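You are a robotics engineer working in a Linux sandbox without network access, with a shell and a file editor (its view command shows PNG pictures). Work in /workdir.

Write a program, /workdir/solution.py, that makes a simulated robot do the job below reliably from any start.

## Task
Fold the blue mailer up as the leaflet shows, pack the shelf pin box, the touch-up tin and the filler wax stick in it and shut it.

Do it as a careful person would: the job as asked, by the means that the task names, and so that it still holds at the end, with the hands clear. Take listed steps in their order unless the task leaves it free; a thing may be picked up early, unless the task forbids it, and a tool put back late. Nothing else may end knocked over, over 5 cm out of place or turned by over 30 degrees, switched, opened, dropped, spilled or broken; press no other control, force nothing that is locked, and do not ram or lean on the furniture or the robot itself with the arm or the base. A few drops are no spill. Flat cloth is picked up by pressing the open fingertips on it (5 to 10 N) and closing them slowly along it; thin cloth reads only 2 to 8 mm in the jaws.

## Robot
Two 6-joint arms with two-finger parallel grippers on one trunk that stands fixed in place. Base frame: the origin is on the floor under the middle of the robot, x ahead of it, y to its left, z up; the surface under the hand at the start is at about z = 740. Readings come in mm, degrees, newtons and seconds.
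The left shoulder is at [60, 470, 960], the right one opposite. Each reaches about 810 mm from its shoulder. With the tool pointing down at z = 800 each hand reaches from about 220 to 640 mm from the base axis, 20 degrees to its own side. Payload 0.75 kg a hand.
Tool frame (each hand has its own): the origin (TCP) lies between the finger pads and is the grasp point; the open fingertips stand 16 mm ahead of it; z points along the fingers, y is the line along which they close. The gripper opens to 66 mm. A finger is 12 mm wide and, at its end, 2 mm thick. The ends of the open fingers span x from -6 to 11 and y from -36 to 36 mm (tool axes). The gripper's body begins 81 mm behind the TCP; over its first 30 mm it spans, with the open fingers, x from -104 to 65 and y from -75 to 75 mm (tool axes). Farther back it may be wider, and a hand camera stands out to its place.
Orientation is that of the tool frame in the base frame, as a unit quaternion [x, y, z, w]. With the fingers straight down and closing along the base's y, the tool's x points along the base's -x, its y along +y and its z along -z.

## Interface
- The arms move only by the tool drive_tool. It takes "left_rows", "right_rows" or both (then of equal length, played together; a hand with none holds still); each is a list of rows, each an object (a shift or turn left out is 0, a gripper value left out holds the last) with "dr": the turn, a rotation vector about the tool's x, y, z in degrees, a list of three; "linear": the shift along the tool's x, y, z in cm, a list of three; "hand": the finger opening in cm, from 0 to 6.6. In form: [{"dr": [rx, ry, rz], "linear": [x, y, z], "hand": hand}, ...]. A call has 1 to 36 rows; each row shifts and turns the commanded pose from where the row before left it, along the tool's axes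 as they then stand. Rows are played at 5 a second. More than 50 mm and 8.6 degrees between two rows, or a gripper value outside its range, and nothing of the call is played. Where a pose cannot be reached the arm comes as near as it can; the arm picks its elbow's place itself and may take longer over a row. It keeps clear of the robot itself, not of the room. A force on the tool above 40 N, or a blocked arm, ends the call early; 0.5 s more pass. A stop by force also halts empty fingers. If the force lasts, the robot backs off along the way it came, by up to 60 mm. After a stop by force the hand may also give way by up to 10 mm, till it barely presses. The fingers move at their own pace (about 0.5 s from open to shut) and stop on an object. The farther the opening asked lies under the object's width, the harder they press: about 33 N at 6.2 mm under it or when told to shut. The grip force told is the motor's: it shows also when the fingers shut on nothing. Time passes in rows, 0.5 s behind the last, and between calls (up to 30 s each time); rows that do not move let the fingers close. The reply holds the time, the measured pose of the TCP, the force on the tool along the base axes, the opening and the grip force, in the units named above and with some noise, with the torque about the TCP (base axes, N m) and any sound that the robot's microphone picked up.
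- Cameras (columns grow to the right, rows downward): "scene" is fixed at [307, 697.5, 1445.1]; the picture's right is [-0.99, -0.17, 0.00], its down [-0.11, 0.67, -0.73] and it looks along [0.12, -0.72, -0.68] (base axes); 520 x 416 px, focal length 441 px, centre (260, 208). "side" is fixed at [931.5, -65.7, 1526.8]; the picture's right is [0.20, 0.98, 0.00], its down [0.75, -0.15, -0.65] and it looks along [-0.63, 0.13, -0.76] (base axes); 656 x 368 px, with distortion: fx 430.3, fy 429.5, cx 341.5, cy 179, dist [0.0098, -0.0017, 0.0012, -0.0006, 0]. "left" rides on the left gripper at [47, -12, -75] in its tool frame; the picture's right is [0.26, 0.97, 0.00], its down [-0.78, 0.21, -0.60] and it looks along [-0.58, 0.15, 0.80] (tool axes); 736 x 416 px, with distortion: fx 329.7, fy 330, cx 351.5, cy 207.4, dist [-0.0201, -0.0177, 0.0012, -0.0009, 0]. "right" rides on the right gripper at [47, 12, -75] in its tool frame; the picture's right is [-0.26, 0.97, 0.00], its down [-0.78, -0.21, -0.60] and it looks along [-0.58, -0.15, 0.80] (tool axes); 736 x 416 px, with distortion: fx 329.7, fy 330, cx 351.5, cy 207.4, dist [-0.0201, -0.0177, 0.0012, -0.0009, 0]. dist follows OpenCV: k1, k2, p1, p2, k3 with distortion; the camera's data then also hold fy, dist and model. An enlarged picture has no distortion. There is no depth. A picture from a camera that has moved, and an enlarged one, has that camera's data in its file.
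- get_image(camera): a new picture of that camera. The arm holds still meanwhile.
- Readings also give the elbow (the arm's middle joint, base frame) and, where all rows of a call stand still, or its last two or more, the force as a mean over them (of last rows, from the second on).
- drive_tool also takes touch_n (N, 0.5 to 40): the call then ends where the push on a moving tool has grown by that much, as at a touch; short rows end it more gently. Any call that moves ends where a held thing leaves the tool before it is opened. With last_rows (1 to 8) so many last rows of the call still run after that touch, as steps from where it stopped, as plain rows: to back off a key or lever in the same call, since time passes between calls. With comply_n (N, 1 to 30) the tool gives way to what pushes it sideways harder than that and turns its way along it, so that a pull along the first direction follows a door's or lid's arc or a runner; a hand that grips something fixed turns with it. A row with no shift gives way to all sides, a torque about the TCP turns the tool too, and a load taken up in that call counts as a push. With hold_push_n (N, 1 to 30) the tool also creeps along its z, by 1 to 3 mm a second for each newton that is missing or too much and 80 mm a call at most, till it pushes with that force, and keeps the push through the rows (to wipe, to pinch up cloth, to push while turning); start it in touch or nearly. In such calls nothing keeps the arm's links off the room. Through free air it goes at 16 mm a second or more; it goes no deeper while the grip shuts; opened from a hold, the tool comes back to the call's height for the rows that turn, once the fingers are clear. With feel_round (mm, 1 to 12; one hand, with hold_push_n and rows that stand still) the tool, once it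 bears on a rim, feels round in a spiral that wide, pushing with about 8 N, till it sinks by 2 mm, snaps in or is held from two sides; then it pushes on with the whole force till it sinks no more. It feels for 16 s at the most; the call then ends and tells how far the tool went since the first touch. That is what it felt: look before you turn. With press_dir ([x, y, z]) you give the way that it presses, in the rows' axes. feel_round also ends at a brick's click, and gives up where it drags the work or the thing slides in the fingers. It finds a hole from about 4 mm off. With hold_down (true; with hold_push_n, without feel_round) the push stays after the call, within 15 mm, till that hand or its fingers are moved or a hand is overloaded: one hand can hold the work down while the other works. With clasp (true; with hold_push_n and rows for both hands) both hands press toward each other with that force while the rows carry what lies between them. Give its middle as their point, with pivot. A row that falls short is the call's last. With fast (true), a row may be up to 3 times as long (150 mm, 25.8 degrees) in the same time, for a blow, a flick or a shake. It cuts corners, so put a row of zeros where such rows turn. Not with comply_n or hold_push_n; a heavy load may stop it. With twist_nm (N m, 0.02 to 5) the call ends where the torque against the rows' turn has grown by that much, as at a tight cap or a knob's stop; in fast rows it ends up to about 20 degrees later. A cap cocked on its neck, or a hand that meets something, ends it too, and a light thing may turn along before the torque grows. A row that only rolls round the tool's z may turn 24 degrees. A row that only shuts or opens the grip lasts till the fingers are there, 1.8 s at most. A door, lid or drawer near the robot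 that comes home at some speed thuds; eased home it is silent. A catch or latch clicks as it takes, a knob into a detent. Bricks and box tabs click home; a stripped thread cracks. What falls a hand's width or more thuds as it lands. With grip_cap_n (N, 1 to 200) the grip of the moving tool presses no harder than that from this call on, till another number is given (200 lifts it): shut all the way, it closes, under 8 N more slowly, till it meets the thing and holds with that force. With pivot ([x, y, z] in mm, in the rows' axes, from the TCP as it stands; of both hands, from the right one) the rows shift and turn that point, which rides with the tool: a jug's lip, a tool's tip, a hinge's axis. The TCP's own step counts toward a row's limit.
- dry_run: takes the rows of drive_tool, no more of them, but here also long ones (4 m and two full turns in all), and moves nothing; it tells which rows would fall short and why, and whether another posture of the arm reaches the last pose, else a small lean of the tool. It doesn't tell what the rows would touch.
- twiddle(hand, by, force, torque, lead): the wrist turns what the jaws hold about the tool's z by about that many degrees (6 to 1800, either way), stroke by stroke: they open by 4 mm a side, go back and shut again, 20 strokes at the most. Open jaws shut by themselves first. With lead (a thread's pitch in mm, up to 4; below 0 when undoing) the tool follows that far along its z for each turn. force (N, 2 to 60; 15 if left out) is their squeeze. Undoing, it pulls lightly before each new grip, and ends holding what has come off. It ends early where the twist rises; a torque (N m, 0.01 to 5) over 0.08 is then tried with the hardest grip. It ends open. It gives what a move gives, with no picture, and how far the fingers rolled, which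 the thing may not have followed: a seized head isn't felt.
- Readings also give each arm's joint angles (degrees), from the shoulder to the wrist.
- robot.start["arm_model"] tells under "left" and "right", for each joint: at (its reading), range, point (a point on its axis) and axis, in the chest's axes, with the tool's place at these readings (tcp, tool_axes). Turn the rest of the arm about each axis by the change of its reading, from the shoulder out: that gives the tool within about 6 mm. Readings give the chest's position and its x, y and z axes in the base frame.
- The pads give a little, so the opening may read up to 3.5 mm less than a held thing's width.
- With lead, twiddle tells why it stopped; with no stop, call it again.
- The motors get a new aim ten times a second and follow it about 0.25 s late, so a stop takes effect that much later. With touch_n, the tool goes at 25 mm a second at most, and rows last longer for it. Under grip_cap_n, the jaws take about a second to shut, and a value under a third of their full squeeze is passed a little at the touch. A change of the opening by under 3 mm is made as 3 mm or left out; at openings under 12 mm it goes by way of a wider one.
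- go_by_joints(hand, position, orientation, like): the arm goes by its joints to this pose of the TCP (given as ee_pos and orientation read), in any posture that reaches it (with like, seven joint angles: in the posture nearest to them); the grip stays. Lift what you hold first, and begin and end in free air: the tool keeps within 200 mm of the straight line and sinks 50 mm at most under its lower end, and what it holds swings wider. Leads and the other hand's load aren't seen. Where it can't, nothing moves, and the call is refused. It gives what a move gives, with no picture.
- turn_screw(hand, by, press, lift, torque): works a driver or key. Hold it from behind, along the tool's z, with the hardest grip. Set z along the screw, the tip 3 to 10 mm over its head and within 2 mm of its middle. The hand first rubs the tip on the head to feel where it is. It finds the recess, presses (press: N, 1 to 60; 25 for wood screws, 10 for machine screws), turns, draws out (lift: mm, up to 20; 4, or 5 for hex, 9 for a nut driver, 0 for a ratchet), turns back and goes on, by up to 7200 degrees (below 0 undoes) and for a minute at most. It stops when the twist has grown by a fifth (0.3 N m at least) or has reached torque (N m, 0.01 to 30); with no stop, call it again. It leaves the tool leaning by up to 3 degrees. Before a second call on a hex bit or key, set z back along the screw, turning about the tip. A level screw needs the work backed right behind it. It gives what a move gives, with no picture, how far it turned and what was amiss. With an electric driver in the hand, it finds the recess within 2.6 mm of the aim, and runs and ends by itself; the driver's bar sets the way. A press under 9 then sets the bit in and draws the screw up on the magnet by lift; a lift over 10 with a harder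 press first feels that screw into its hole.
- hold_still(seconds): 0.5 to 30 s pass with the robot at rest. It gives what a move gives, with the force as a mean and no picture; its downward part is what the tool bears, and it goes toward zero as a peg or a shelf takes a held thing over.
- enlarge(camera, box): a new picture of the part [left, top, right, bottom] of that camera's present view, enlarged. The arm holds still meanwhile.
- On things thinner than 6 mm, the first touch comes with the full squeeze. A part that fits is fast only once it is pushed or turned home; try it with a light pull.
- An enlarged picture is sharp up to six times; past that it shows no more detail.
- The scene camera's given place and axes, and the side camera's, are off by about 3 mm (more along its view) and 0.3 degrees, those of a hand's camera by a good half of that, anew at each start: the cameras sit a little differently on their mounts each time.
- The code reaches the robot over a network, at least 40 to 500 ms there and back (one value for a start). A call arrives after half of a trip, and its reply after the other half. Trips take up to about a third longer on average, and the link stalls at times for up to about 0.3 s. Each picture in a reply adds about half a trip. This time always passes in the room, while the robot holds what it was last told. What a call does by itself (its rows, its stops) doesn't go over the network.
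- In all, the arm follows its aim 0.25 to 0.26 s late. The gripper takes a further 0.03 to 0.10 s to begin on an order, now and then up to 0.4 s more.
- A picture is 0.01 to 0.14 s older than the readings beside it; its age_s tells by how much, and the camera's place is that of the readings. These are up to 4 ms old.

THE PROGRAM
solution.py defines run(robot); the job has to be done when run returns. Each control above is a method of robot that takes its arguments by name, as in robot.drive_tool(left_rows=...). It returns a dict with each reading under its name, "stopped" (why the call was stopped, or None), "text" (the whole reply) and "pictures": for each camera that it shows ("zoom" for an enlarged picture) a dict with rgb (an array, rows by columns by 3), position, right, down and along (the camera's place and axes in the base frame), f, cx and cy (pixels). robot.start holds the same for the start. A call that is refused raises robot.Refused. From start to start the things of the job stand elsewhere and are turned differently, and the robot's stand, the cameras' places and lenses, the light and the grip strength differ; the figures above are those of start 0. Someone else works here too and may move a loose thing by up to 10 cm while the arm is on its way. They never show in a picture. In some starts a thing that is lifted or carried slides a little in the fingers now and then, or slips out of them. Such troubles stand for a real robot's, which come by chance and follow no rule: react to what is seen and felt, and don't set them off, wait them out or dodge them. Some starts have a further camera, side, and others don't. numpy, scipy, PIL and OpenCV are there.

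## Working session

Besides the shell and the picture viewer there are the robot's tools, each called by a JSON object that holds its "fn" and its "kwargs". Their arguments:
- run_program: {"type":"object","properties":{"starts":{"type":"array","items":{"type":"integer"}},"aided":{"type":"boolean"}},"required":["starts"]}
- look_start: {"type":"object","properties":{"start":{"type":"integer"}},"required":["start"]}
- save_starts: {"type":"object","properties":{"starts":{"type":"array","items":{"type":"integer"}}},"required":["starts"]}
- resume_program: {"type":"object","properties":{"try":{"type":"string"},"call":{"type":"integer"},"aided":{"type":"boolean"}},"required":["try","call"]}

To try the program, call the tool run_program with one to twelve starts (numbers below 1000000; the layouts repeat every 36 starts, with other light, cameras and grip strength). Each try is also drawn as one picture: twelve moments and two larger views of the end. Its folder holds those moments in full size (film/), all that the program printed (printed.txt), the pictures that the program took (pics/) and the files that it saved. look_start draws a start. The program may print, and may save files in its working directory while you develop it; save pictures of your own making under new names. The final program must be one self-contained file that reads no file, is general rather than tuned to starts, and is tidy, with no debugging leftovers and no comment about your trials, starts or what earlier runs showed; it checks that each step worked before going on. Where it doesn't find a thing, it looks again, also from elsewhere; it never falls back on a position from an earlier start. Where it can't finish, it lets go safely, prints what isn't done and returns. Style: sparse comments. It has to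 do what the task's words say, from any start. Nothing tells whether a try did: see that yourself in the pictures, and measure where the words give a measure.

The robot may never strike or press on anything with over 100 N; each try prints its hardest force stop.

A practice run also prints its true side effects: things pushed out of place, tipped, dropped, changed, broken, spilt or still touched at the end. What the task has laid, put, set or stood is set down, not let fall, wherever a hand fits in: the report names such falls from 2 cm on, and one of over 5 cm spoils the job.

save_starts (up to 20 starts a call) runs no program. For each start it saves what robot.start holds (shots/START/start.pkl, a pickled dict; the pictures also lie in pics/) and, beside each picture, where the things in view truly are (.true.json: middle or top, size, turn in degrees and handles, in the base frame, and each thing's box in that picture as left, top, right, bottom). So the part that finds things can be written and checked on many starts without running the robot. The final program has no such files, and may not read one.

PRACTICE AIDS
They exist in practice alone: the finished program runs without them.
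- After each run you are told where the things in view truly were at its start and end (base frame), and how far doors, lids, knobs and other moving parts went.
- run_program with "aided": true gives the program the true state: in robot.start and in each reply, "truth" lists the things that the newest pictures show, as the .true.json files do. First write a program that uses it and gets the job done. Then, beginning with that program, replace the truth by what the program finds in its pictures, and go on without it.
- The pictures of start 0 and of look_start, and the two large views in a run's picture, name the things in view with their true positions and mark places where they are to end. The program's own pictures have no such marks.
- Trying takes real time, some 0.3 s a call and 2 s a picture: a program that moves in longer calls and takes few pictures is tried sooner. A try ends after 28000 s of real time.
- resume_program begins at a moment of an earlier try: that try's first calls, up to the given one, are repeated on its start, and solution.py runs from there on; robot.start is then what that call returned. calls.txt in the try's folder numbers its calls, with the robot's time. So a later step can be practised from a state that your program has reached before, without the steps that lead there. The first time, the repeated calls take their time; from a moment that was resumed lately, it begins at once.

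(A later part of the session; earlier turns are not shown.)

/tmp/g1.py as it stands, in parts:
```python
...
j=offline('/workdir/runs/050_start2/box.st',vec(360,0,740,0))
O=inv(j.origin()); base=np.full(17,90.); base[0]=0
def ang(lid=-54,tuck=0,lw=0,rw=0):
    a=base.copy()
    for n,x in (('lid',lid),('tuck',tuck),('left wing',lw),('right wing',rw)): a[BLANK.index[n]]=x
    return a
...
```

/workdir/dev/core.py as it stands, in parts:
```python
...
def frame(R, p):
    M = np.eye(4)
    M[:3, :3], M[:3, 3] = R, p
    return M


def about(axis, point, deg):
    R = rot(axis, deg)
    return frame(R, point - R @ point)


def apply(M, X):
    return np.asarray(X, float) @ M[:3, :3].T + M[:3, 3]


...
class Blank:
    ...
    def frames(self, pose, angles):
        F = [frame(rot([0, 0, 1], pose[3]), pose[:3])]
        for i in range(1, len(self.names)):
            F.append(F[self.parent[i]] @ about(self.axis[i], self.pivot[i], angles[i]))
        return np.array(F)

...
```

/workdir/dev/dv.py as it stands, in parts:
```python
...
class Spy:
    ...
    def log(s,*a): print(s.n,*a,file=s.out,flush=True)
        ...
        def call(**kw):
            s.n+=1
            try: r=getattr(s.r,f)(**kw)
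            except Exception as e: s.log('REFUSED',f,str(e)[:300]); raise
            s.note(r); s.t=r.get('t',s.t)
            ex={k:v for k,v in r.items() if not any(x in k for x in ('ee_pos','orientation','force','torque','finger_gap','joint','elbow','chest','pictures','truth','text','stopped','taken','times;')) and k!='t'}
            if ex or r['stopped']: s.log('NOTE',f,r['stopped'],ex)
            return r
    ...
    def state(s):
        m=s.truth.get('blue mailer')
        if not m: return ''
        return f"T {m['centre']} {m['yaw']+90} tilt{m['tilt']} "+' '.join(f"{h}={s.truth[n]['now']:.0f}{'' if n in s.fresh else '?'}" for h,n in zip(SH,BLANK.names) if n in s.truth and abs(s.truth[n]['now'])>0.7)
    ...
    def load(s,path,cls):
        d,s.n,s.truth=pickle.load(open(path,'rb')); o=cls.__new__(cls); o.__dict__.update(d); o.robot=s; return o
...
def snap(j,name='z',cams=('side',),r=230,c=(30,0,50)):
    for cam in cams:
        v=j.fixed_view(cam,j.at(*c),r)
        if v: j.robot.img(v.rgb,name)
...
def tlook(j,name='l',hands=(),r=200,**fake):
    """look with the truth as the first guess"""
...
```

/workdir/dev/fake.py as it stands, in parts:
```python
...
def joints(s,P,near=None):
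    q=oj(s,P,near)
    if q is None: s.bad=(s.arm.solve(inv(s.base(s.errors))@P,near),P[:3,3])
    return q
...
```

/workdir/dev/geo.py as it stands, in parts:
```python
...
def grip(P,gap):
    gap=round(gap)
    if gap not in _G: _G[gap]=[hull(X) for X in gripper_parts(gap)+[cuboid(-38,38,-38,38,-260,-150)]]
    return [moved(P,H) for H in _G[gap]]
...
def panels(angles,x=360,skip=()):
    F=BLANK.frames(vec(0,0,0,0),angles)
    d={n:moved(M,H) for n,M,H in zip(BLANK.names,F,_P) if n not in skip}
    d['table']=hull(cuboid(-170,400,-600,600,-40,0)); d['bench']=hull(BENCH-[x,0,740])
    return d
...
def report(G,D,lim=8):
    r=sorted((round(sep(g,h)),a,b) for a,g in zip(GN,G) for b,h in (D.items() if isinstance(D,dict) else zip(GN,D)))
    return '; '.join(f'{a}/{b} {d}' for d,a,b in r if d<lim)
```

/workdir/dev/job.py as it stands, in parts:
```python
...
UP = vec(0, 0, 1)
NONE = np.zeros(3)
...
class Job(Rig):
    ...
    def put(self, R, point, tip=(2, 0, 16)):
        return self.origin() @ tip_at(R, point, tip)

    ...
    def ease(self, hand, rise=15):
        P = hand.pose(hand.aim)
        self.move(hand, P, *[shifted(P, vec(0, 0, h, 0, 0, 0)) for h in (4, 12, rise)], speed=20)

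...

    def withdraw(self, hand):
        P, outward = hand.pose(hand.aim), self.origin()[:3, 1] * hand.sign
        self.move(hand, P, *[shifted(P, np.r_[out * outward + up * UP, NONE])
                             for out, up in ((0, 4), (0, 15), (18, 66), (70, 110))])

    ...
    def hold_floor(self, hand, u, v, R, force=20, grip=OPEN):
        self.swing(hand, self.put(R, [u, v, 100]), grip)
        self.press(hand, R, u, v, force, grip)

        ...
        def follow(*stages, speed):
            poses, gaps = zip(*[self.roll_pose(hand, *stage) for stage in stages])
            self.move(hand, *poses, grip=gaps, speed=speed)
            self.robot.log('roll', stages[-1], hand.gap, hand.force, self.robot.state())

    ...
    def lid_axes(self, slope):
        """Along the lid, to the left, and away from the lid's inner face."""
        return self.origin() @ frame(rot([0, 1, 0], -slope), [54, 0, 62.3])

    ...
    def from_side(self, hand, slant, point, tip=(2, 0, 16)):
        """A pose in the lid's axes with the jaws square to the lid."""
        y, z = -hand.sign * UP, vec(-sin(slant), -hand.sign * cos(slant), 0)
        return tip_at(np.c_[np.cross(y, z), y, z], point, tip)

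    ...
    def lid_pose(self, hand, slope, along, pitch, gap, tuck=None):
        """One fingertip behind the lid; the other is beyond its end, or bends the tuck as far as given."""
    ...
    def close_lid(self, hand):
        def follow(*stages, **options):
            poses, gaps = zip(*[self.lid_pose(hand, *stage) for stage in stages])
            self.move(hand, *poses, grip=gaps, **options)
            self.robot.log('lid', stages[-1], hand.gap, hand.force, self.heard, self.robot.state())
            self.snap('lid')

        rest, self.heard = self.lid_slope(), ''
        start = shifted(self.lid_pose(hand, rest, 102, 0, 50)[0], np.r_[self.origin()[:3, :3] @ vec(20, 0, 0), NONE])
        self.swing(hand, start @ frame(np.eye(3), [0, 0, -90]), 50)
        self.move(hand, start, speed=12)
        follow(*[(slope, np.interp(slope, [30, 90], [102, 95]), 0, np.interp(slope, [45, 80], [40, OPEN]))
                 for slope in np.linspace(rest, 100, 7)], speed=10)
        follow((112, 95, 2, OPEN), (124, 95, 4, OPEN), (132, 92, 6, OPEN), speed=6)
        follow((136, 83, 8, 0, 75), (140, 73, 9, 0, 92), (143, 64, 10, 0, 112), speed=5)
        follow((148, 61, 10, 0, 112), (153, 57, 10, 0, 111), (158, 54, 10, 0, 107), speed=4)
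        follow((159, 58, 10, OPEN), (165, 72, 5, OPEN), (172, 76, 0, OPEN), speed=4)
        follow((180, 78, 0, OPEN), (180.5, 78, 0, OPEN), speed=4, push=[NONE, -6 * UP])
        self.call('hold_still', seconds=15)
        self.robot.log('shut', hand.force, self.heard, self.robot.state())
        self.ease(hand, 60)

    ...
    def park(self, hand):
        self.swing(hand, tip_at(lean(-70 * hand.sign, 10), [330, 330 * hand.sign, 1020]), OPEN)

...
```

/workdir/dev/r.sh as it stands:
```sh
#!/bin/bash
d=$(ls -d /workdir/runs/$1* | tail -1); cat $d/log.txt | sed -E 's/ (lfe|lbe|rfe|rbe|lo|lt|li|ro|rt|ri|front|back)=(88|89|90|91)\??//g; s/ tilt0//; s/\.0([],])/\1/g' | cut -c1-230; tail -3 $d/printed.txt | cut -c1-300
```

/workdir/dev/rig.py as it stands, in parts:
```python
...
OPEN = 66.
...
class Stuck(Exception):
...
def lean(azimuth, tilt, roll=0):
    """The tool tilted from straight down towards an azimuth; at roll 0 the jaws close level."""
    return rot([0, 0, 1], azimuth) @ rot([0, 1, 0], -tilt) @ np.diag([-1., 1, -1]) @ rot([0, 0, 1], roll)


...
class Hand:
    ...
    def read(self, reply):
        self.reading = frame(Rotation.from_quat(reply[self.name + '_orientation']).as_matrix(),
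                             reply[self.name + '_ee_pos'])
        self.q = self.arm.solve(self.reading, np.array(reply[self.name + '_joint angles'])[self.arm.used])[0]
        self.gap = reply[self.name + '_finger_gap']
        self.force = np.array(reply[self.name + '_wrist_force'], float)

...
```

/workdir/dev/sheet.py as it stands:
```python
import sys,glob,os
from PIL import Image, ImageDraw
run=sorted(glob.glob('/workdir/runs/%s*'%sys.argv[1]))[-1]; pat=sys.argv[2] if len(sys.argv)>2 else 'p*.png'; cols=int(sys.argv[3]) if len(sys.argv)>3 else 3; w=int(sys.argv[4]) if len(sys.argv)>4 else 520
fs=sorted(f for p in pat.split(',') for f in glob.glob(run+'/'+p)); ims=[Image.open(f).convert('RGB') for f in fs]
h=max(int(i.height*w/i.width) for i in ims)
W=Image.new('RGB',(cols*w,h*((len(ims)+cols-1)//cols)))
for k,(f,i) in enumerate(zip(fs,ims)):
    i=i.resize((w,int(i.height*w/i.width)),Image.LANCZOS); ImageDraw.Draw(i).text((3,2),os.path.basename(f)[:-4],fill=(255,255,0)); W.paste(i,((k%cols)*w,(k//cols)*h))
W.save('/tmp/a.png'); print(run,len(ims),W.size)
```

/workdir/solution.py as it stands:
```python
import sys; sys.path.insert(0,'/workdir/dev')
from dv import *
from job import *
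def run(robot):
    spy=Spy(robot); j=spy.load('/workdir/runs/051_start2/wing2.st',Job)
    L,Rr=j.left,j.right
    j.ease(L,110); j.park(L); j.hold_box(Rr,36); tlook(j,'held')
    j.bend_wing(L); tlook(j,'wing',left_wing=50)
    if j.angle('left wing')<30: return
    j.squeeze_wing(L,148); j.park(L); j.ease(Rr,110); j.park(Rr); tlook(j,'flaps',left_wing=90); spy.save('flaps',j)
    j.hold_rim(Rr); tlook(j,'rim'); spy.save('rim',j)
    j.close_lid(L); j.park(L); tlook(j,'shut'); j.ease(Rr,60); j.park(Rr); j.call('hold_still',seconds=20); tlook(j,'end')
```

{"fn": "resume_program", "kwargs": {"try": "051_start2", "call": 390, "aided": true}}

```text
start 2: the program crashed; ended at 946 s after 49 calls; force stops 1, the hardest at 41 N; side effects: sp box lid is still touched; sp box flap is still touched; picture: runs/052_start2/film.png
truly, at the start (base frame, mm): blue mailer middle [355.0, 51.0, 741.0], turned -98.0 degrees; shelf pin box middle [428.0, 408.0, 749.0], turned -58.0 degrees; blue mailer inside top [359.0, 51.0, 743.0], turned -98.0 degrees; touch-up tin middle [602.0, 251.0, 749.0], turned -122.0 degrees; filler wax stick middle [445.0, -258.0, 748.0], turned -22.0 degrees; blue mailer right outer wall middle [338.0, -71.0, 741.0], turned to -0.0 degrees (shut 90.0, open 0.0); blue mailer right wall top middle [333.0, -105.0, 741.0], turned to 0.0 degrees (shut 90.0, open 0.0); blue mailer right back ear middle [421.0, -73.0, 741.0], turned to 0.0 degrees (shut 90.0, open 0.0); blue mailer right front ear middle [257.0, -50.0, 741.0], turned to -0.0 degrees (shut 90.0, open 0.0); blue mailer right inner wall middle [328.0, -138.0, 741.0], turned to 0.0 degrees (shut 90.0, open 0.0); blue mailer left inner wall middle [381.0, 241.0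, 741.0], turned to 0.0 degrees (shut 90.0, open 0.0); blue mailer back wall middle [439.0, 40.0, 741.0], turned to -0.0 degrees (shut 90.0, open 0.0); blue mailer left wall top middle [376.0, 208.0, 741.0], turned to 0.0 degrees (shut 90.0, open 0.0); blue mailer front wall middle [271.0, 63.0, 741.0], turned to 0.0 degrees (shut 90.0, open 0.0); blue mailer right lid wing middle [506.0, -75.0, 741.0], turned to 0.0 degrees (shut 90.0, open 0.0); blue mailer left outer wall middle [372.0, 174.0, 741.0], turned to -0.0 degrees (shut 90.0, open 0.0)
truly, at the end (base frame, mm): blue mailer middle [333.0, -4.0, 741.0], turned -79.0 degrees; shelf pin box middle [428.0, 408.0, 749.0], turned -58.0 degrees; blue mailer inside top [337.0, -3.0, 743.0], turned -79.0 degrees; touch-up tin middle [602.0, 251.0, 749.0], turned -122.0 degrees; filler wax stick middle [445.0, -258.0, 748.0], turned -22.0 degrees; blue mailer right wall top middle [350.0, -92.0, 802.0], turned to 94.8 degrees (shut 90.0, open 0.0); blue mailer lid middle [369.0, 3.0, 852.0], turned to 16.6 degrees (shut 90.0, open 0.0); blue mailer right outer wall middle [350.0, -96.0, 772.0], turned to 89.8 degrees (shut 90.0, open 0.0); blue mailer right inner wall middle [349.0, -89.0, 772.0], turned to 85.4 degrees (shut 90.0, open 0.0); blue mailer right lid wing middle [364.0, -85.0, 846.0], turned to 81.3 degrees (shut 90.0, open 0.0); blue mailer right front ear middle [320.0, -98.0, 771.0], turned to 89.5 degrees (shut 90.0, open 0.0); blue mailer tuck flap middle [327.0, -5.0, 907.0], turned to 62.0 degrees (shut 90.0, open 0.0); blue mailer left lid wing middle [333.0, 80.0, 846.0], turned to 88.8 degrees (shut 90.0, open 0.0); blue mailer left wall top middle [316.0, 85.0, 803.0], turned to 89.2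 degrees (shut 90.0, open 0.0); blue mailer back wall middle [386.0, 6.0, 772.0], turned to 91.3 degrees (shut 90.0, open 0.0); blue mailer left inner wall middle [317.0, 81.0, 773.0], turned to 90.2 degrees (shut 90.0, open 0.0)
truly, parts that move: blue mailer right outer wall turns from 90 (shut) to 0 (open) degrees: -0 at the start, -0 to 90.4 on the way, 89.8 at the end; blue mailer right wall top turns from 90 (shut) to 0 (open) degrees: 0 at the start, 0 to 95.3 on the way, 94.8 at the end; blue mailer right back ear turns from 90 (shut) to 0 (open) degrees: 0 at the start, 0 to 0 on the way, 0 at the end; blue mailer right front ear turns from 90 (shut) to 0 (open) degrees: -0 at the start, -0 to 89.5 on the way, 89.5 at the end; blue mailer right inner wall turns from 90 (shut) to 0 (open) degrees: 0 at the start, 0 to 89 on the way, 85.4 at the end; blue mailer left inner wall turns from 90 (shut) to 0 (open) degrees: 0 at the start, 0 to 90.2 on the way, 90.2 at the end; blue mailer back wall turns from 90 (shut) to 0 (open) degrees: -0 at the start, -0 to 91.3 on the way, 91.3 at the end; blue mailer left wall top turns from 90 (shut) to 0 (open) degrees: 0 at the start, 0 to 89.3 on the way, 89.2 at the end
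Traceback (most recent call last):
  File "solution.py", line 12, in run
    j.close_lid(L); j.park(L); tlook(j,'shut'); j.ease(Rr,60); j.park(Rr); j.call('hold_still',seconds=20); tlook(j,'end')
    ~~~~~~~~~~~^^^
  File "/workdir/dev/job.py", line 439, in close_lid
    follow((180, 78, 0, OPEN), (180.5, 78, 0, OPEN), speed=4, push=[NONE, -6 * UP])
    ~~~~~~^^^^^^^^^^^^^^^^^^^^^^^^^^^^^^^^^^^^^^^^^^^^^^^^^^^^^^^^^^^^^^^^^^^^^^^^^
  File "/workdir/dev/job.py", line 425, in follow
    self.move(hand, *poses, grip=gaps, **options)
    ~~~~~~~~~^^^^^^^^^^^^^^^^^^^^^^^^^^^^^^^^^^^^
  File "/workdir/dev/rig.py", line 185, in move
    return self.play({hand: self.track(hand, poses, grip, push, speed)}, **options)
           ~~~~~~~~~^^^^^^^^^^^^^^^^^^^^^^^^^^^^^^^^^^^^^^^^^^^^^^^^^^^^^^^^^^^^^^^
  File "/workdir/dev/rig.py", line 163, in play
    raise Stuck(why)
rig.Stuck: stopped in row 4 (left hand): the force on the tool passed its limit at 41 N (the readings are from after the stop); the commanded pose is now the measured one
```

```bash
cd /workdir && dev/r.sh 052; ls runs/052*/ | grep -E 'lid|end|shut' | tr '\n' ' '
```

```text
397 LOOK held [357.5  -1.5 740.   -1.2] 0.86 T [356, -4, 741] -1.0 lid=-59 tuck=59? lw=15 rw=79
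400 flap 2.0 [-3.   2.6  1.8] T [356, -4, 741] -1.0 lid=-58 tuck=59 lw=1 rw=79?
401 bent 1.8 [-9.4 12.1 -3.2] T [355, -4, 741] -1.0 lid=-60 tuck=59 lw=101 rw=79?
406 LOOK wing [356.9  -1.2 740.   -0.9] 0.83 T [355, -4, 741] -1.0 lid=-60 tuck=59? lw=57 rw=78
409 wing 22.9 [-8.2  7.   3.7] T [355, -4, 741] -1.0 lid=-57 tuck=59 lw=148 rw=77
410 held 22.9 [-3.3  3.5  2.1] T [355, -4, 741] -1.0 lid=-57 tuck=59 lw=149 rw=77
416 LOOK flaps [356.9  -1.7 740.   -1.1] 0.91 T [355, -4, 741] -1.0 lid=-59 tuck=59 lw=89 rw=77
416 STATE flaps
421 LOOK rim [357.1  -1.4 740.   -1.1] 0.9 T [355, -4, 742] -1.0 lid=-59 tuck=59 lw=89? rw=77 rt=94 ri=86
421 STATE rim
424 lid (np.float64(100.0), np.float64(95.0), 0, np.float64(66.0)) 64.2 [ 8.2 -7.6 -0.8]  T [355, -4, 741] -1.0 lid=8 tuck=59 lw=89 rw=77 rt=95 ri=86
427 lid (132, 92, 6, 66.0) 65.1 [12.  -3.8  6.1]  T [349, -3, 742] 2.0 lid=22 tuck=59 lw=89 rw=78 rt=95 ri=85
430 lid (143, 64, 10, 0, 112) 52.4 [-11.1  23.5  26.1]  T [345, -3, 743] 4.0 tilt1 lid=16 tuck=74 lw=89 rw=78 rt=94 ri=86
433 lid (158, 54, 10, 0, 107) 56.1 [ 4.3  8.4 21.6]  T [346, -3, 742] 4.0 lid=16 tuck=94 lw=89 rw=78 rt=95 ri=85
436 lid (172, 76, 0, 66.0) 66.2 [ 6.7 11.1 16.2]  T [333, -4, 741] 11.0 lid=18 tuck=59 lw=89 rw=81 rt=95 ri=85
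439 NOTE drive_tool stopped in row 4 (left hand): the force on the tool passed its limit at 41 N (the readings are from after the stop); the commanded pose is now the measured one {'stops so far': '1, the hardest at 41 N'}
  File "/workdir/dev/rig.py", line 163, in play
    raise Stuck(why)
rig.Stuck: stopped in row 4 (left hand): the force on the tool passed its limit at 41 N (the readings are from after the stop); the commanded pose is now the measured one
p013_425_lid.png p014_426_lid.png p015_428_lid.png p016_429_lid.png p017_431_lid.png p018_432_lid.png p019_434_lid.png p020_435_lid.png p021_437_lid.png p022_438_lid.png 
```

```bash
cd /workdir && python3 - <<'EOF'
s=open('dev/job.py').read()
s=s.replace("""    def withdraw(self, hand):""","""    def hold_middle(self, hand):
        \"\"\"Holds the tray down by its floor, clear of the lid's flaps.\"\"\"
        self.hold_floor(hand, -8, 25 * hand.sign, lean(-90 * hand.sign, 3, 90 * hand.sign), grip=50)

    def withdraw(self, hand):""")
s=s.replace("""            self.robot.log('lid', stages[-1], hand.gap, hand.force, self.heard, self.robot.state())
            self.snap('lid')
""","""            self.robot.log('lid', stages[-1][0], hand.gap, hand.force, self.heard, self.robot.state())
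            self.snap('lid')
            if norm(hand.force) > 28:
                raise Stuck('blocked')
""")
open('dev/job.py','w').write(s)
EOF
sed -i 's/j.hold_box(Rr,36)/j.hold_middle(Rr)/' solution.py
cat > /tmp/g2.py <<'EOF'
exec(open('/tmp/g1.py').read().split('for slope in')[0])
for slope in (25,50):
  j.angles=ang(slope-90); lid=j.lid_axes(slope); print('slope',slope)
  h=j.right; s=h.sign; Ph=j.put(lean(90*s,3,-90*s),[-8,-25*s,3]); H=grip(O@Ph,50); print(j.left.joints(Ph),report(H,panels(ang(slope-90,59,90,90),skip=['floor']),15))
  for t in (0,55,112):
        P=lid@about((0,-1,0),vec(104.3,0,0),t)@j.from_side(h,17,[132,42*s,0])@frame(rot([0,0,1],180),[4,0,0]); print(t,report(grip(O@P,3),H,30))
  for a in (0,50,102):
        P=lid@about((s,0,0),vec(0,82*s,0),a)@j.from_side(h,22,[52,95*s,0]); print(a,report(grip(O@P,3),H,30))
EOF
python3 /tmp/g2.py; python3 dev/fake.py
```

```text
slope 25
[  55.8   48.9   71.7    2.9   57.5 -124.5] f-/table 2; f+/table 4; f-/left inner 7; f-/left top 8; f-/left back ear 11; f-/left front ear 11; f+/front 13; f-/front 13; f-/left outer 14
0 
55 
112 
0 
50 
102 cam/wrist 25; wrist/wrist 27
slope 50
[  55.8   48.9   71.7    2.9   57.5 -124.5] f-/table 2; f+/table 4; f-/left inner 7; f-/left top 8; f-/left back ear 11; f-/left front ear 11; f+/front 13; f-/front 13; cam/lid 14; f-/left outer 14
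0 
55 
112 
0 
50 
102 rail/wrist -21; wrist/wrist -2; rail/body 11; body/wrist 14; wrist/body 21; cam/wrist 24
left [ 11. -15.  49. -13.  21. -72.] [ 55.  58. 111.  85.  91. 140.] step 9.0
right [  21.  -16.   72.    4.   32. -123.] [ 56.  47. 124.  89.  76. -20.] step 5.1
CLOSE bend_wing:383 bend_flap:371 (19, 'left', 'rail/wrist')
```

```bash
cd /workdir && python3 - <<'EOF'
s=open('dev/job.py').read()
s=s.replace("-8, 25 * hand.sign, lean(-90 * hand.sign, 3, 90 * hand.sign), grip=50)","-8, 24 * hand.sign, lean(-90 * hand.sign, 7, 90 * hand.sign), grip=36)")
open('dev/job.py','w').write(s)
EOF
python3 dev/fake.py
```

```text
left [ 11. -15.  49. -13.  21. -72.] [ 55.  58. 111.  85.  91. 140.] step 9.0
right [  21.  -16.   76.    7.   32. -126.] [ 55.  45. 124.  89.  76. -20.] step 5.1
```

{"fn": "resume_program", "kwargs": {"try": "051_start2", "call": 390, "aided": true}}

```text
start 2: the program crashed; ended at 934 s after 42 calls; force stops 0; side effects: sp box lid is still touched; sp box flap is still touched; sp box right roll is still touched; picture: runs/053_start2/film.png
truly, at the start (base frame, mm): blue mailer middle [355.0, 51.0, 741.0], turned -98.0 degrees; shelf pin box middle [428.0, 408.0, 749.0], turned -58.0 degrees; blue mailer inside top [359.0, 51.0, 743.0], turned -98.0 degrees; touch-up tin middle [602.0, 251.0, 749.0], turned -122.0 degrees; filler wax stick middle [445.0, -258.0, 748.0], turned -22.0 degrees; blue mailer right outer wall middle [338.0, -71.0, 741.0], turned to -0.0 degrees (shut 90.0, open 0.0); blue mailer right wall top middle [333.0, -105.0, 741.0], turned to 0.0 degrees (shut 90.0, open 0.0); blue mailer right back ear middle [421.0, -73.0, 741.0], turned to 0.0 degrees (shut 90.0, open 0.0); blue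 mailer right front ear middle [257.0, -50.0, 741.0], turned to -0.0 degrees (shut 90.0, open 0.0); blue mailer right inner wall middle [328.0, -138.0, 741.0], turned to 0.0 degrees (shut 90.0, open 0.0); blue mailer left inner wall middle [381.0, 241.0, 741.0], turned to 0.0 degrees (shut 90.0, open 0.0); blue mailer back wall middle [439.0, 40.0, 741.0], turned to -0.0 degrees (shut 90.0, open 0.0); blue mailer left wall top middle [376.0, 208.0, 741.0], turned to 0.0 degrees (shut 90.0, open 0.0); blue mailer front wall middle [271.0, 63.0, 741.0], turned to 0.0 degrees (shut 90.0, open 0.0); blue mailer right lid wing middle [506.0, -75.0, 741.0], turned to 0.0 degrees (shut 90.0, open 0.0); blue mailer left outer wall middle [372.0, 174.0, 741.0], turned to -0.0 degrees (shut 90.0, open 0.0)
truly, at the end (base frame, mm): blue mailer middle [358.0, -7.0, 741.0], turned -92.0 degrees; shelf pin box middle [428.0, 408.0, 749.0], turned -58.0 degrees; blue mailer inside top [362.0, -7.0, 743.0], turned -92.0 degrees; touch-up tin middle [602.0, 251.0, 749.0], turned -122.0 degrees; filler wax stick middle [445.0, -258.0, 748.0], turned -22.0 degrees; blue mailer right wall top middle [354.0, -96.0, 802.0], turned to 94.0 degrees (shut 90.0, open 0.0); blue mailer tuck flap middle [343.0, -6.0, 883.0], turned to 85.7 degrees (shut 90.0, open 0.0); blue mailer right lid wing middle [369.0, -90.0, 838.0], turned to 89.8 degrees (shut 90.0, open 0.0); blue mailer right outer wall middle [354.0, -100.0, 772.0], turned to 90.5 degrees (shut 90.0, open 0.0); blue mailer right inner wall middle [354.0, -93.0, 772.0], turned to 85.3 degrees (shut 90.0, open 0.0); blue mailer right back ear middle [387.0, -98.0, 773.0], turned to 90.3 degrees (shut 90.0, open 0.0); blue mailer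 lid middle [392.0, -8.0, 848.0], turned to 33.4 degrees (shut 90.0, open 0.0); blue mailer left lid wing middle [376.0, 75.0, 838.0], turned to 89.2 degrees (shut 90.0, open 0.0); blue mailer left wall top middle [362.0, 83.0, 803.0], turned to 89.1 degrees (shut 90.0, open 0.0); blue mailer front wall middle [304.0, -5.0, 772.0], turned to 89.5 degrees (shut 90.0, open 0.0); blue mailer back wall middle [415.0, -9.0, 772.0], turned to 85.0 degrees (shut 90.0, open 0.0)
truly, parts that move: blue mailer right outer wall turns from 90 (shut) to 0 (open) degrees: -0 at the start, -0 to 90.5 on the way, 90.5 at the end; blue mailer right wall top turns from 90 (shut) to 0 (open) degrees: 0 at the start, 0 to 94.9 on the way, 94 at the end; blue mailer right back ear turns from 90 (shut) to 0 (open) degrees: 0 at the start, 0 to 90.3 on the way, 90.3 at the end; blue mailer right front ear turns from 90 (shut) to 0 (open) degrees: -0 at the start, -0 to -0 on the way, -0 at the end; blue mailer right inner wall turns from 90 (shut) to 0 (open) degrees: 0 at the start, 0 to 89 on the way, 85.3 at the end; blue mailer left inner wall turns from 90 (shut) to 0 (open) degrees: 0 at the start, 0 to 90.2 on the way, 90.2 at the end; blue mailer back wall turns from 90 (shut) to 0 (open) degrees: -0 at the start, -0 to 91.3 on the way, 85 at the end; blue mailer left wall top turns from 90 (shut) to 0 (open) degrees: 0 at the start, 0 to 89.2 on the way, 89.1 at the end
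Traceback (most recent call last):
  File "solution.py", line 12, in run
    j.close_lid(L); j.park(L); tlook(j,'shut'); j.ease(Rr,60); j.park(Rr); j.call('hold_still',seconds=20); tlook(j,'end')
    ~~~~~~~~~~~^^^
  File "/workdir/dev/job.py", line 442, in close_lid
    follow((136, 83, 8, 0, 75), (140, 73, 9, 0, 92), (143, 64, 10, 0, 112), speed=5)
    ~~~~~~^^^^^^^^^^^^^^^^^^^^^^^^^^^^^^^^^^^^^^^^^^^^^^^^^^^^^^^^^^^^^^^^^^^^^^^^^^
  File "/workdir/dev/job.py", line 433, in follow
    raise Stuck('blocked')
rig.Stuck: blocked
```

```bash
cd /workdir && dev/r.sh 053; ls runs/053*/ | grep -E 'lid|end|shut' | tr '\n' ' '
```

```text
397 LOOK held [357.5  -1.1 740.   -1.2] 0.86 T [356, -4, 741] -1.0 lid=-59 tuck=59? lw=15 rw=90
400 flap 2.0 [-6.9  4.   3. ] T [356, -4, 741] -1.0 lid=-58 tuck=59 lw=1 rw=90?
401 bent 1.8 [-9.1 12.1 -4.1] T [355, -3, 741] -1.0 lid=-59 tuck=59 lw=102 rw=90?
406 LOOK wing [357.2  -0.9 740.   -0.9] 0.85 T [355, -4, 741] -1.0 lid=-59 tuck=59? lw=57 rw=90
409 wing 22.7 [-8.6  7.1  4.2] T [356, -4, 741] -1.0 lid=-56 tuck=59 lw=148 rw=90?
410 held 22.7 [-2.7  3.6  2.1] T [356, -4, 741] -1.0 lid=-57 tuck=59 lw=150 rw=90?
416 LOOK flaps [357.   -1.6 740.   -1.3] 0.92 T [355, -4, 741] -1.0 lid=-58 tuck=59 lw=89 rw=90
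416 STATE flaps
421 LOOK rim [357.   -2.  740.   -1.3] 0.9 T [355, -4, 742] -1.0 lid=-58 tuck=59 lw=89? rw=90 rt=92
421 STATE rim
424 lid 100.0 64.2 [ 8.3 -6.6  0.3]  T [355, -4, 742] -1.0 lid=8 tuck=59 lw=89 rw=90 rt=95 ri=86
427 lid 132 64.2 [ 7.  -7.3 -0.6]  T [355, -4, 741] -1.0 lid=39 tuck=59 lw=89 rw=90 rt=95 ri=86
430 lid 143 57.6 [-10.5  21.5  25.7]  T [358, -7, 741] -2.0 back=85 lid=34 tuck=86 lw=89 rw=90 rt=94 ri=85
  File "/workdir/dev/job.py", line 433, in follow
    raise Stuck('blocked')
rig.Stuck: blocked
p013_425_lid.png p014_426_lid.png p015_428_lid.png p016_429_lid.png p017_431_lid.png p018_432_lid.png 
```

```bash
cd /workdir && python3 dev/sheet.py 053 'p01[5-8]*lid.png' 2 700
```

```text
/workdir/runs/053_start2 4 (1400, 1120)
```

View /tmp/a.png

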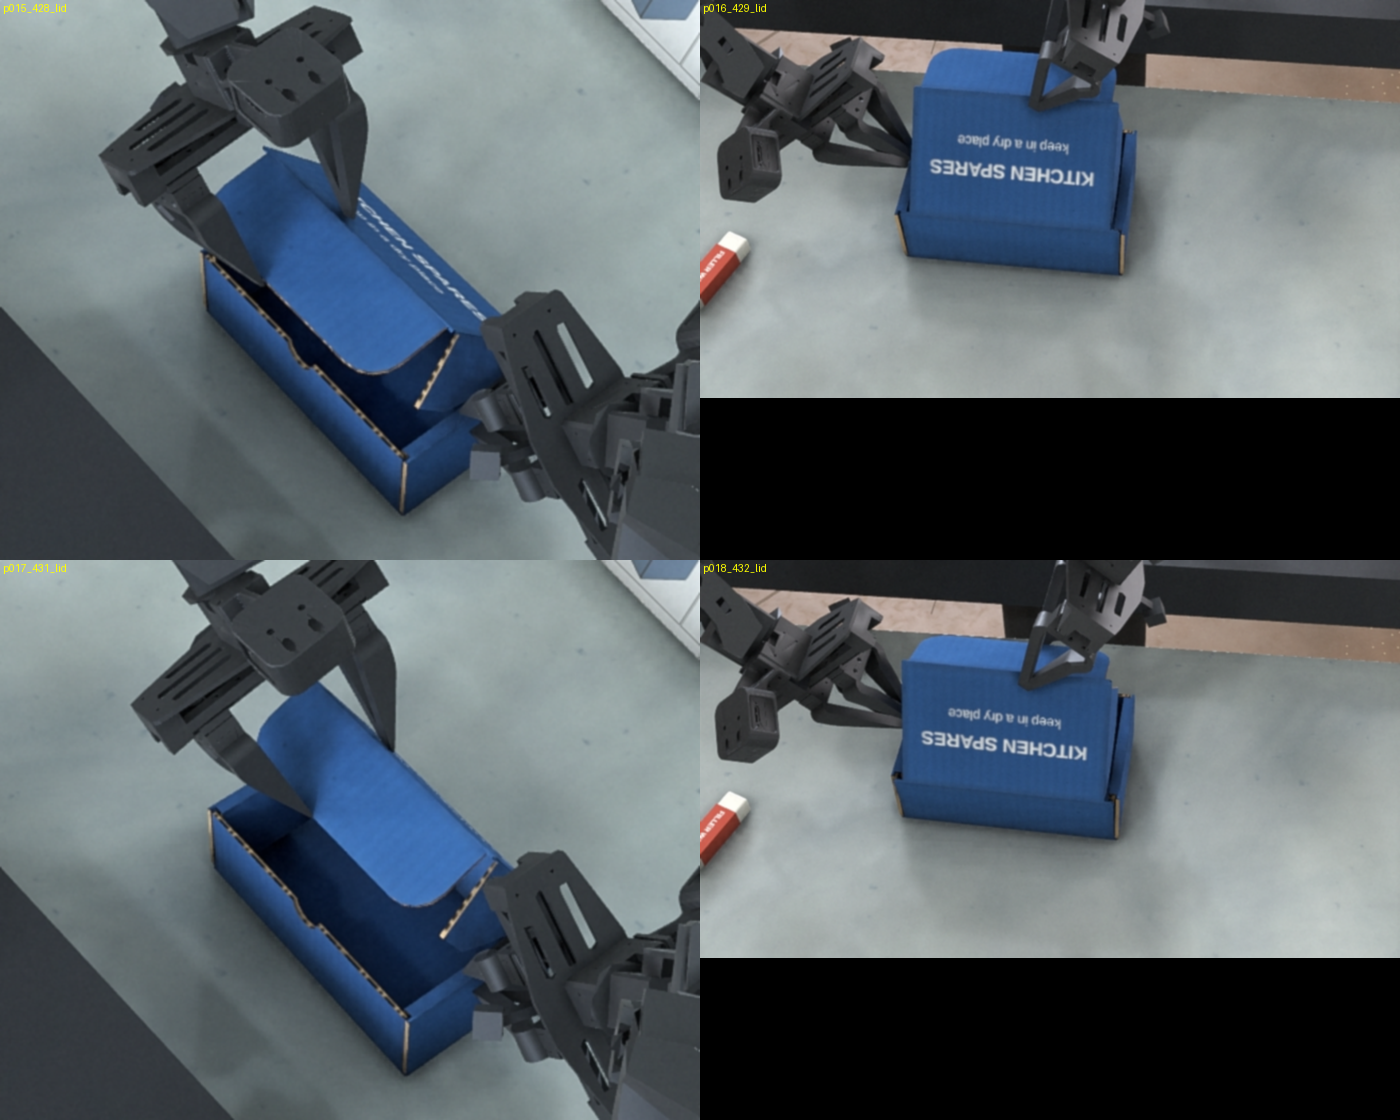

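```bash
cd /workdir && python3 - <<'EOF'
s=open('dev/job.py').read()
s=s.replace("""        follow((112, 95, 2, OPEN), (124, 95, 4, OPEN), (132, 92, 6, OPEN), speed=6)
        follow((136, 83, 8, 0, 75), (140, 73, 9, 0, 92), (143, 64, 10, 0, 112), speed=5)
""","""        follow((112, 95, -3, OPEN), (124, 95, -7, OPEN), (136, 93, -10, OPEN), speed=6)
        follow((136, 92, -10, 44), (137, 90, -8, 44), speed=2)
        follow((138, 80, -2, 0, 68), (140, 72, 4, 0, 90), (143, 64, 10, 0, 112), speed=4)
""")
open('dev/job.py','w').write(s)
t=open('/tmp/g1.py').read().split('for slope in')[0]+'''
h=j.left; s=h.sign; q=None
for st in [(112, 95, -3, OPEN), (124, 95, -7, OPEN), (136, 93, -10, OPEN),(136, 92, -10, 44), (137, 90, -8, 44),(138, 80, -2, 0, 68), (140, 72, 4, 0, 90), (143, 64, 10, 0, 112)]:
    P,g=j.lid_pose(h,*st); q=h.joints(P,q); G=grip(O@P,g)
    t=st[4] if len(st)>4 and st[4] else 59
    D=panels(ang(st[0]-90,t,90,90)); front=apply(O@P,[8,-s*g/2,16]); F=BLANK.frames(vec(0,0,0,0),ang(st[0]-90,t,90,90))[BLANK.index['tuck']]
    print(st,round(g),None if q is None else q.round(),'r,off',(apply(inv(F),front)-[219,0,0])[[0,2]].round(),report(G,D,6))
'''
open('/tmp/g2.py','w').write(t)
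EOF
python3 /tmp/g2.py
cat > solution.py <<'EOF'
import sys; sys.path.insert(0,'/workdir/dev')
from dv import *
from job import *
def run(robot):
    spy=Spy(robot); j=spy.load('/workdir/runs/053_start2/rim.st',Job)
    L,Rr=j.left,j.right
    j.close_lid(L); j.park(L); tlook(j,'shut'); j.ease(Rr,60); j.park(Rr); j.call('hold_still',seconds=20); tlook(j,'end')
EOF
python3 dev/fake.py
```

```text
(112, 95, -3, 66.0) 66 [ 49.  25.  89.  33.  47. -58.] r,off [60. 16.] f+/lid -1; f+/tuck 4; f-/tuck 5
(124, 95, -7, 66.0) 66 [ 49.  25.  91.  36.  48. -58.] r,off [59. -3.] f+/lid -1; f-/tuck 3
(136, 93, -10, 66.0) 66 [ 50.  26.  92.  39.  48. -59.] r,off [ 53. -17.] f+/lid -1
(136, 92, -10, 44) 44 [ 48.  28.  90.  39.  49. -60.] r,off [32. -7.] f+/lid -1
(137, 90, -8, 44) 44 [ 49.  27.  92.  38.  47. -60.] r,off [32. -5.] f+/lid -1; f-/tuck 5
(138, 80, -2, 0, 68) 52 [ 51.  26.  95.  35.  39. -61.] r,off [36. -1.] f+/lid -1; f-/tuck 1
(140, 72, 4, 0, 90) 48 [ 52.  26.  98.  32.  32. -62.] r,off [32. -1.] f+/lid -1; f-/tuck 0
(143, 64, 10, 0, 112) 45 [ 54.  26. 101.  29.  25. -61.] r,off [33. -1.] f+/lid -1; f-/tuck 0
left [ 22. -15.  52.   9.  21. -70.] [ 55.  51. 111.  43.  78. -48.] step 4.9
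right [ 21. -16. 112.  10.  32. -49.] [ 37.  27. 119.  89.  76. -20.] step 5.0
```

{"fn": "resume_program", "kwargs": {"try": "053_start2", "call": 421, "aided": true}}

```text
start 2: the program ran to its end; ended at 993 s after 33 calls; force stops 0; side effects: none; picture: runs/054_start2/film.png
truly, at the start (base frame, mm): blue mailer middle [355.0, 51.0, 741.0], turned -98.0 degrees; shelf pin box middle [428.0, 408.0, 749.0], turned -58.0 degrees; blue mailer inside top [359.0, 51.0, 743.0], turned -98.0 degrees; touch-up tin middle [602.0, 251.0, 749.0], turned -122.0 degrees; filler wax stick middle [445.0, -258.0, 748.0], turned -22.0 degrees; blue mailer right outer wall middle [338.0, -71.0, 741.0], turned to -0.0 degrees (shut 90.0, open 0.0); blue mailer right wall top middle [333.0, -105.0, 741.0], turned to 0.0 degrees (shut 90.0, open 0.0); blue mailer right back ear middle [421.0, -73.0, 741.0], turned to 0.0 degrees (shut 90.0, open 0.0); blue mailer right front ear middle [257.0, -50.0, 741.0], turned to -0.0 degrees (shut 90.0, open 0.0); blue mailer right inner wall middle [328.0, -138.0, 741.0], turned to 0.0 degrees (shut 90.0, open 0.0); blue mailer left inner wall middle [381.0, 241.0, 741.0], turned to 0.0 degrees (shut 90.0, open 0.0); blue mailer back wall middle [439.0, 40.0, 741.0], turned to -0.0 degrees (shut 90.0, open 0.0); blue mailer left wall top middle [376.0, 208.0, 741.0], turned to 0.0 degrees (shut 90.0, open 0.0); blue mailer front wall middle [271.0, 63.0, 741.0], turned to 0.0 degrees (shut 90.0, open 0.0); blue mailer right lid wing middle [506.0, -75.0, 741.0], turned to 0.0 degrees (shut 90.0, open 0.0); blue mailer left outer wall middle [372.0, 174.0, 741.0], turned to -0.0 degrees (shut 90.0, open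 0.0)
truly, at the end (base frame, mm): blue mailer middle [355.0, -5.0, 741.0], turned -91.0 degrees; shelf pin box middle [428.0, 408.0, 749.0], turned -58.0 degrees; blue mailer inside top [359.0, -5.0, 743.0], turned -91.0 degrees; touch-up tin middle [602.0, 251.0, 749.0], turned -122.0 degrees; filler wax stick middle [445.0, -258.0, 748.0], turned -22.0 degrees; blue mailer right lid wing middle [351.0, -87.0, 820.0], turned to 89.8 degrees (shut 90.0, open 0.0); blue mailer left lid wing middle [355.0, 78.0, 820.0], turned to 89.2 degrees (shut 90.0, open 0.0); blue mailer right wall top middle [353.0, -95.0, 802.0], turned to 93.5 degrees (shut 90.0, open 0.0); blue mailer left wall top middle [357.0, 86.0, 803.0], turned to 89.1 degrees (shut 90.0, open 0.0); blue mailer right outer wall middle [353.0, -98.0, 772.0], turned to 89.6 degrees (shut 90.0, open 0.0); blue mailer left outer wall middle [357.0, 89.0, 772.0], turned to 89.6 degrees (shut 90.0, open 0.0); blue mailer right inner wall middle [353.0, -91.0, 772.0], turned to 85.8 degrees (shut 90.0, open 0.0); blue mailer left inner wall middle [356.0, 82.0, 773.0], turned to 90.2 degrees (shut 90.0, open 0.0); blue mailer left back ear middle [386.0, 85.0, 770.0], turned to 89.5 degrees (shut 90.0, open 0.0); blue mailer tuck flap middle [301.0, -3.0, 867.0], turned to 47.4 degrees (shut 90.0, open 0.0); blue mailer lid middle [368.0, -5.0, 837.0], turned to 48.7 degrees (shut 90.0, open 0.0)
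truly, parts that move: blue mailer right outer wall turns from 90 (shut) to 0 (open) degrees: -0 at the start, -0 to 89.6 on the way, 89.6 at the end; blue mailer right wall top turns from 90 (shut) to 0 (open) degrees: 0 at the start, 0 to 94.9 on the way, 93.5 at the end; blue mailer right back ear turns from 90 (shut) to 0 (open) degrees: 0 at the start, 0 to 0 on the way, 0 at the end; blue mailer right front ear turns from 90 (shut) to 0 (open) degrees: -0 at the start, -0 to -0 on the way, -0 at the end; blue mailer right inner wall turns from 90 (shut) to 0 (open) degrees: 0 at the start, 0 to 89 on the way, 85.8 at the end; blue mailer left inner wall turns from 90 (shut) to 0 (open) degrees: 0 at the start, 0 to 90.2 on the way, 90.2 at the end; blue mailer back wall turns from 90 (shut) to 0 (open) degrees: -0 at the start, -0 to 91.3 on the way, 90.9 at the end; blue mailer left wall top turns from 90 (shut) to 0 (open) degrees: 0 at the start, 0 to 89.2 on the way, 89.1 at the end
```

```bash
cd /workdir && dev/r.sh 054; ls runs/054*/ | grep -E 'lid|end|shut' | tr '\n' ' '
```

```text
424 lid 100.0 64.2 [ 8.3 -6.6  0.2]  T [355, -4, 742] -1.0 lid=8 tuck=59 lw=89 rw=90 rt=95 ri=86
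427 lid 136 64.2 [ 0.7 -1.3  3.7]  T [355, -4, 741] -1.0 lid=43 tuck=59 lw=89 rw=90 rt=95 ri=86
430 lid 137 44.0 [ 6.8 -7.6 -0.5]  T [355, -4, 741] -1.0 lid=44 tuck=59 lw=89 rw=90 rt=95 ri=86
433 lid 143 44.9 [ 1.5 -1.7  2.2]  T [355, -4, 741] -1.0 lid=51 tuck=101 lw=89 rw=90 rt=95 ri=86
436 lid 158 51.9 [-2.3  3.3 10.2]  T [355, -4, 741] -1.0 lid=60 tuck=98 lw=89 rw=90 rt=95 ri=86
439 lid 172 66.0 [-2.3  5.9  3.2]  T [355, -5, 741] -1.0 lid=75 tuck=60 lw=89 rw=90 rt=95 ri=86
442 lid 180.5 66.0 [ 3.8 -3.1  8.3]  T [355, -5, 741] -1.0 lid=86 tuck=51 lw=89 rw=90 rt=95 ri=86
445 shut [ 3.3 -3.7  9.3]  T [355, -4, 741] -1.0 lid=86 tuck=46 lw=89 rw=90 rt=95 ri=86
449 LOOK shut [356.4  -1.9 740.   -1. ] 0.94 T [355, -4, 741] -1.0 lid=49 tuck=47 lw=89 rw=90 rt=95 ri=86
454 LOOK end [356.2  -2.1 740.   -1.1] 0.93 T [355, -5, 741] -1.0 lid=49 tuck=47 lw=89 rw=90 rt=94 ri=86
p001_425_lid.png p002_426_lid.png p003_428_lid.png p004_429_lid.png p005_431_lid.png p006_432_lid.png p007_434_lid.png p008_435_lid.png p009_437_lid.png p010_438_lid.png p011_440_lid.png p012_441_lid.png p013_443_lid.png p014_444_lid.png p016_449_shut_scene.png p017_449_shut_side.png p019_454_end_scene.png p020_454_end_side.png v015_shut.pkl v018_end.pkl 
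```

```bash
cd /workdir && python3 - <<'EOF'
s=open('dev/job.py').read()
s=s.replace("""        follow((138, 80, -2, 0, 68), (140, 72, 4, 0, 90), (143, 64, 10, 0, 112), speed=4)
        follow((148, 61, 10, 0, 112), (153, 57, 10, 0, 111), (158, 54, 10, 0, 107), speed=4)
        follow((159, 58, 10, OPEN), (165, 72, 5, OPEN), (172, 76, 0, OPEN), speed=4)
""","""        follow((138, 80, -2, 0, 68), (140, 70, 4, 0, 92), (143, 58, 12, 0, 126), speed=4)
        follow((148, 53, 13, 0, 125), (153, 49, 13, 0, 121), (158, 46, 13, 0, 117), speed=4)
        follow((160, 50, 12, OPEN), (166, 68, 5, OPEN), (173, 76, 0, OPEN), speed=4)
""")
s=s.replace("follow((180, 78, 0, OPEN), (180.5, 78, 0, OPEN), speed=4, push=[NONE, -6 * UP])","follow((180, 78, 0, OPEN), (182, 78, 0, OPEN), speed=4, push=[NONE, -8 * UP])")
open('dev/job.py','w').write(s)
t=open('/tmp/g2.py').read()
a=t.index("for st in"); b=t.index("    P,g=j.lid_pose")
t=t[:a]+"for st in [(138, 80, -2, 0, 68), (140, 70, 4, 0, 92), (143, 58, 12, 0, 126),(148, 53, 13, 0, 125), (153, 49, 13, 0, 121), (158, 46, 13, 0, 117),(160, 50, 12, OPEN)]:\n"+t[b:]
t=t.replace("report(G,D,6))","front.round(),report(G,D,6))")
open('/tmp/g2.py','w').write(t)
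EOF
python3 /tmp/g2.py; python3 dev/fake.py
```

```text
(138, 80, -2, 0, 68) 52 [ 51.  26.  95.  35.  39. -61.] r,off [36. -1.] [-57.  20. 119.] f+/lid -1; f-/tuck 1
(140, 70, 4, 0, 92) 50 [ 52.  26.  98.  33.  32. -62.] r,off [33. -1.] [-48.  20. 105.] f+/lid -1; f-/tuck 0
(143, 58, 12, 0, 126) 42 [ 54.  27. 101.  27.  22. -61.] r,off [36. -1.] [-32.  20.  90.] f+/lid -1; f-/tuck 0
(148, 53, 13, 0, 125) 46 [ 54.  27. 102.  28.  20. -62.] r,off [36. -1.] [-35.  20.  81.] f+/lid -1; f-/tuck 0
(153, 49, 13, 0, 121) 51 [ 54.  28. 102.  29.  19. -63.] r,off [35. -1.] [-39.  20.  74.] f+/lid -1; f-/tuck 0
(158, 46, 13, 0, 117) 56 [ 54.  28. 103.  30.  18. -64.] r,off [33. -1.] [-42.  20.  68.] f+/lid 0; f-/tuck 0; f-/front 5
(160, 50, 12, 66.0) 66 [ 55.  28. 104.  31.  18. -64.] r,off [30. 17.] [-57.  20.  67.] f-/tuck -18; f+/lid -1; f-/front 5
left [ 22. -15.  52.   9.  19. -71.] [ 55.  51. 111.  43.  78. -48.] step 4.9
right [ 21. -16. 112.  10.  32. -49.] [ 37.  27. 119.  89.  76. -20.] step 5.0
```

{"fn": "resume_program", "kwargs": {"try": "053_start2", "call": 421, "aided": true}}

```text
start 2: the program ran to its end; ended at 994 s after 33 calls; force stops 0; side effects: none; picture: runs/055_start2/film.png
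truly, at the start (base frame, mm): blue mailer middle [355.0, 51.0, 741.0], turned -98.0 degrees; shelf pin box middle [428.0, 408.0, 749.0], turned -58.0 degrees; blue mailer inside top [359.0, 51.0, 743.0], turned -98.0 degrees; touch-up tin middle [602.0, 251.0, 749.0], turned -122.0 degrees; filler wax stick middle [445.0, -258.0, 748.0], turned -22.0 degrees; blue mailer right outer wall middle [338.0, -71.0, 741.0], turned to -0.0 degrees (shut 90.0, open 0.0); blue mailer right wall top middle [333.0, -105.0, 741.0], turned to 0.0 degrees (shut 90.0, open 0.0); blue mailer right back ear middle [421.0, -73.0, 741.0], turned to 0.0 degrees (shut 90.0, open 0.0); blue mailer right front ear middle [257.0, -50.0, 741.0], turned to -0.0 degrees (shut 90.0, open 0.0); blue mailer right inner wall middle [328.0, -138.0, 741.0], turned to 0.0 degrees (shut 90.0, open 0.0); blue mailer left inner wall middle [381.0, 241.0, 741.0], turned to 0.0 degrees (shut 90.0, open 0.0); blue mailer back wall middle [439.0, 40.0, 741.0], turned to -0.0 degrees (shut 90.0, open 0.0); blue mailer left wall top middle [376.0, 208.0, 741.0], turned to 0.0 degrees (shut 90.0, open 0.0); blue mailer front wall middle [271.0, 63.0, 741.0], turned to 0.0 degrees (shut 90.0, open 0.0); blue mailer right lid wing middle [506.0, -75.0, 741.0], turned to 0.0 degrees (shut 90.0, open 0.0); blue mailer left outer wall middle [372.0, 174.0, 741.0], turned to -0.0 degrees (shut 90.0, open 0.0)
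truly, at the end (base frame, mm): blue mailer middle [355.0, -4.0, 741.0], turned -91.0 degrees; shelf pin box middle [428.0, 408.0, 749.0], turned -58.0 degrees; blue mailer inside top [359.0, -5.0, 743.0], turned -91.0 degrees; touch-up tin middle [602.0, 251.0, 749.0], turned -122.0 degrees; filler wax stick middle [445.0, -258.0, 748.0], turned -22.0 degrees; blue mailer right wall top middle [353.0, -95.0, 802.0], turned to 93.2 degrees (shut 90.0, open 0.0); blue mailer left wall top middle [356.0, 86.0, 803.0], turned to 89.1 degrees (shut 90.0, open 0.0); blue mailer right outer wall middle [353.0, -98.0, 772.0], turned to 89.6 degrees (shut 90.0, open 0.0); blue mailer left outer wall middle [357.0, 89.0, 772.0], turned to 89.5 degrees (shut 90.0, open 0.0); blue mailer right lid wing middle [354.0, -87.0, 778.0], turned to 89.8 degrees (shut 90.0, open 0.0); blue mailer right inner wall middle [353.0, -91.0, 772.0], turned to 86.1 degrees (shut 90.0, open 0.0); blue mailer left lid wing middle [357.0, 78.0, 778.0], turned to 89.2 degrees (shut 90.0, open 0.0); blue mailer left inner wall middle [356.0, 82.0, 773.0], turned to 90.2 degrees (shut 90.0, open 0.0); blue mailer left back ear middle [386.0, 85.0, 770.0], turned to 89.5 degrees (shut 90.0, open 0.0); blue mailer lid middle [355.0, -4.0, 800.0], turned to 91.3 degrees (shut 90.0, open 0.0); blue mailer front wall middle [300.0, -3.0, 772.0], turned to 89.2 degrees (shut 90.0, open 0.0)
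truly, parts that move: blue mailer right outer wall turns from 90 (shut) to 0 (open) degrees: -0 at the start, -0 to 89.6 on the way, 89.6 at the end; blue mailer right wall top turns from 90 (shut) to 0 (open) degrees: 0 at the start, 0 to 94.9 on the way, 93.2 at the end; blue mailer right back ear turns from 90 (shut) to 0 (open) degrees: 0 at the start, 0 to 0 on the way, 0 at the end; blue mailer right front ear turns from 90 (shut) to 0 (open) degrees: -0 at the start, -0 to -0 on the way, -0 at the end; blue mailer right inner wall turns from 90 (shut) to 0 (open) degrees: 0 at the start, 0 to 88.8 on the way, 86.1 at the end; blue mailer left inner wall turns from 90 (shut) to 0 (open) degrees: 0 at the start, 0 to 90.2 on the way, 90.2 at the end; blue mailer back wall turns from 90 (shut) to 0 (open) degrees: -0 at the start, -0 to 91.3 on the way, 91.2 at the end; blue mailer left wall top turns from 90 (shut) to 0 (open) degrees: 0 at the start, 0 to 89.2 on the way, 89.1 at the end
```

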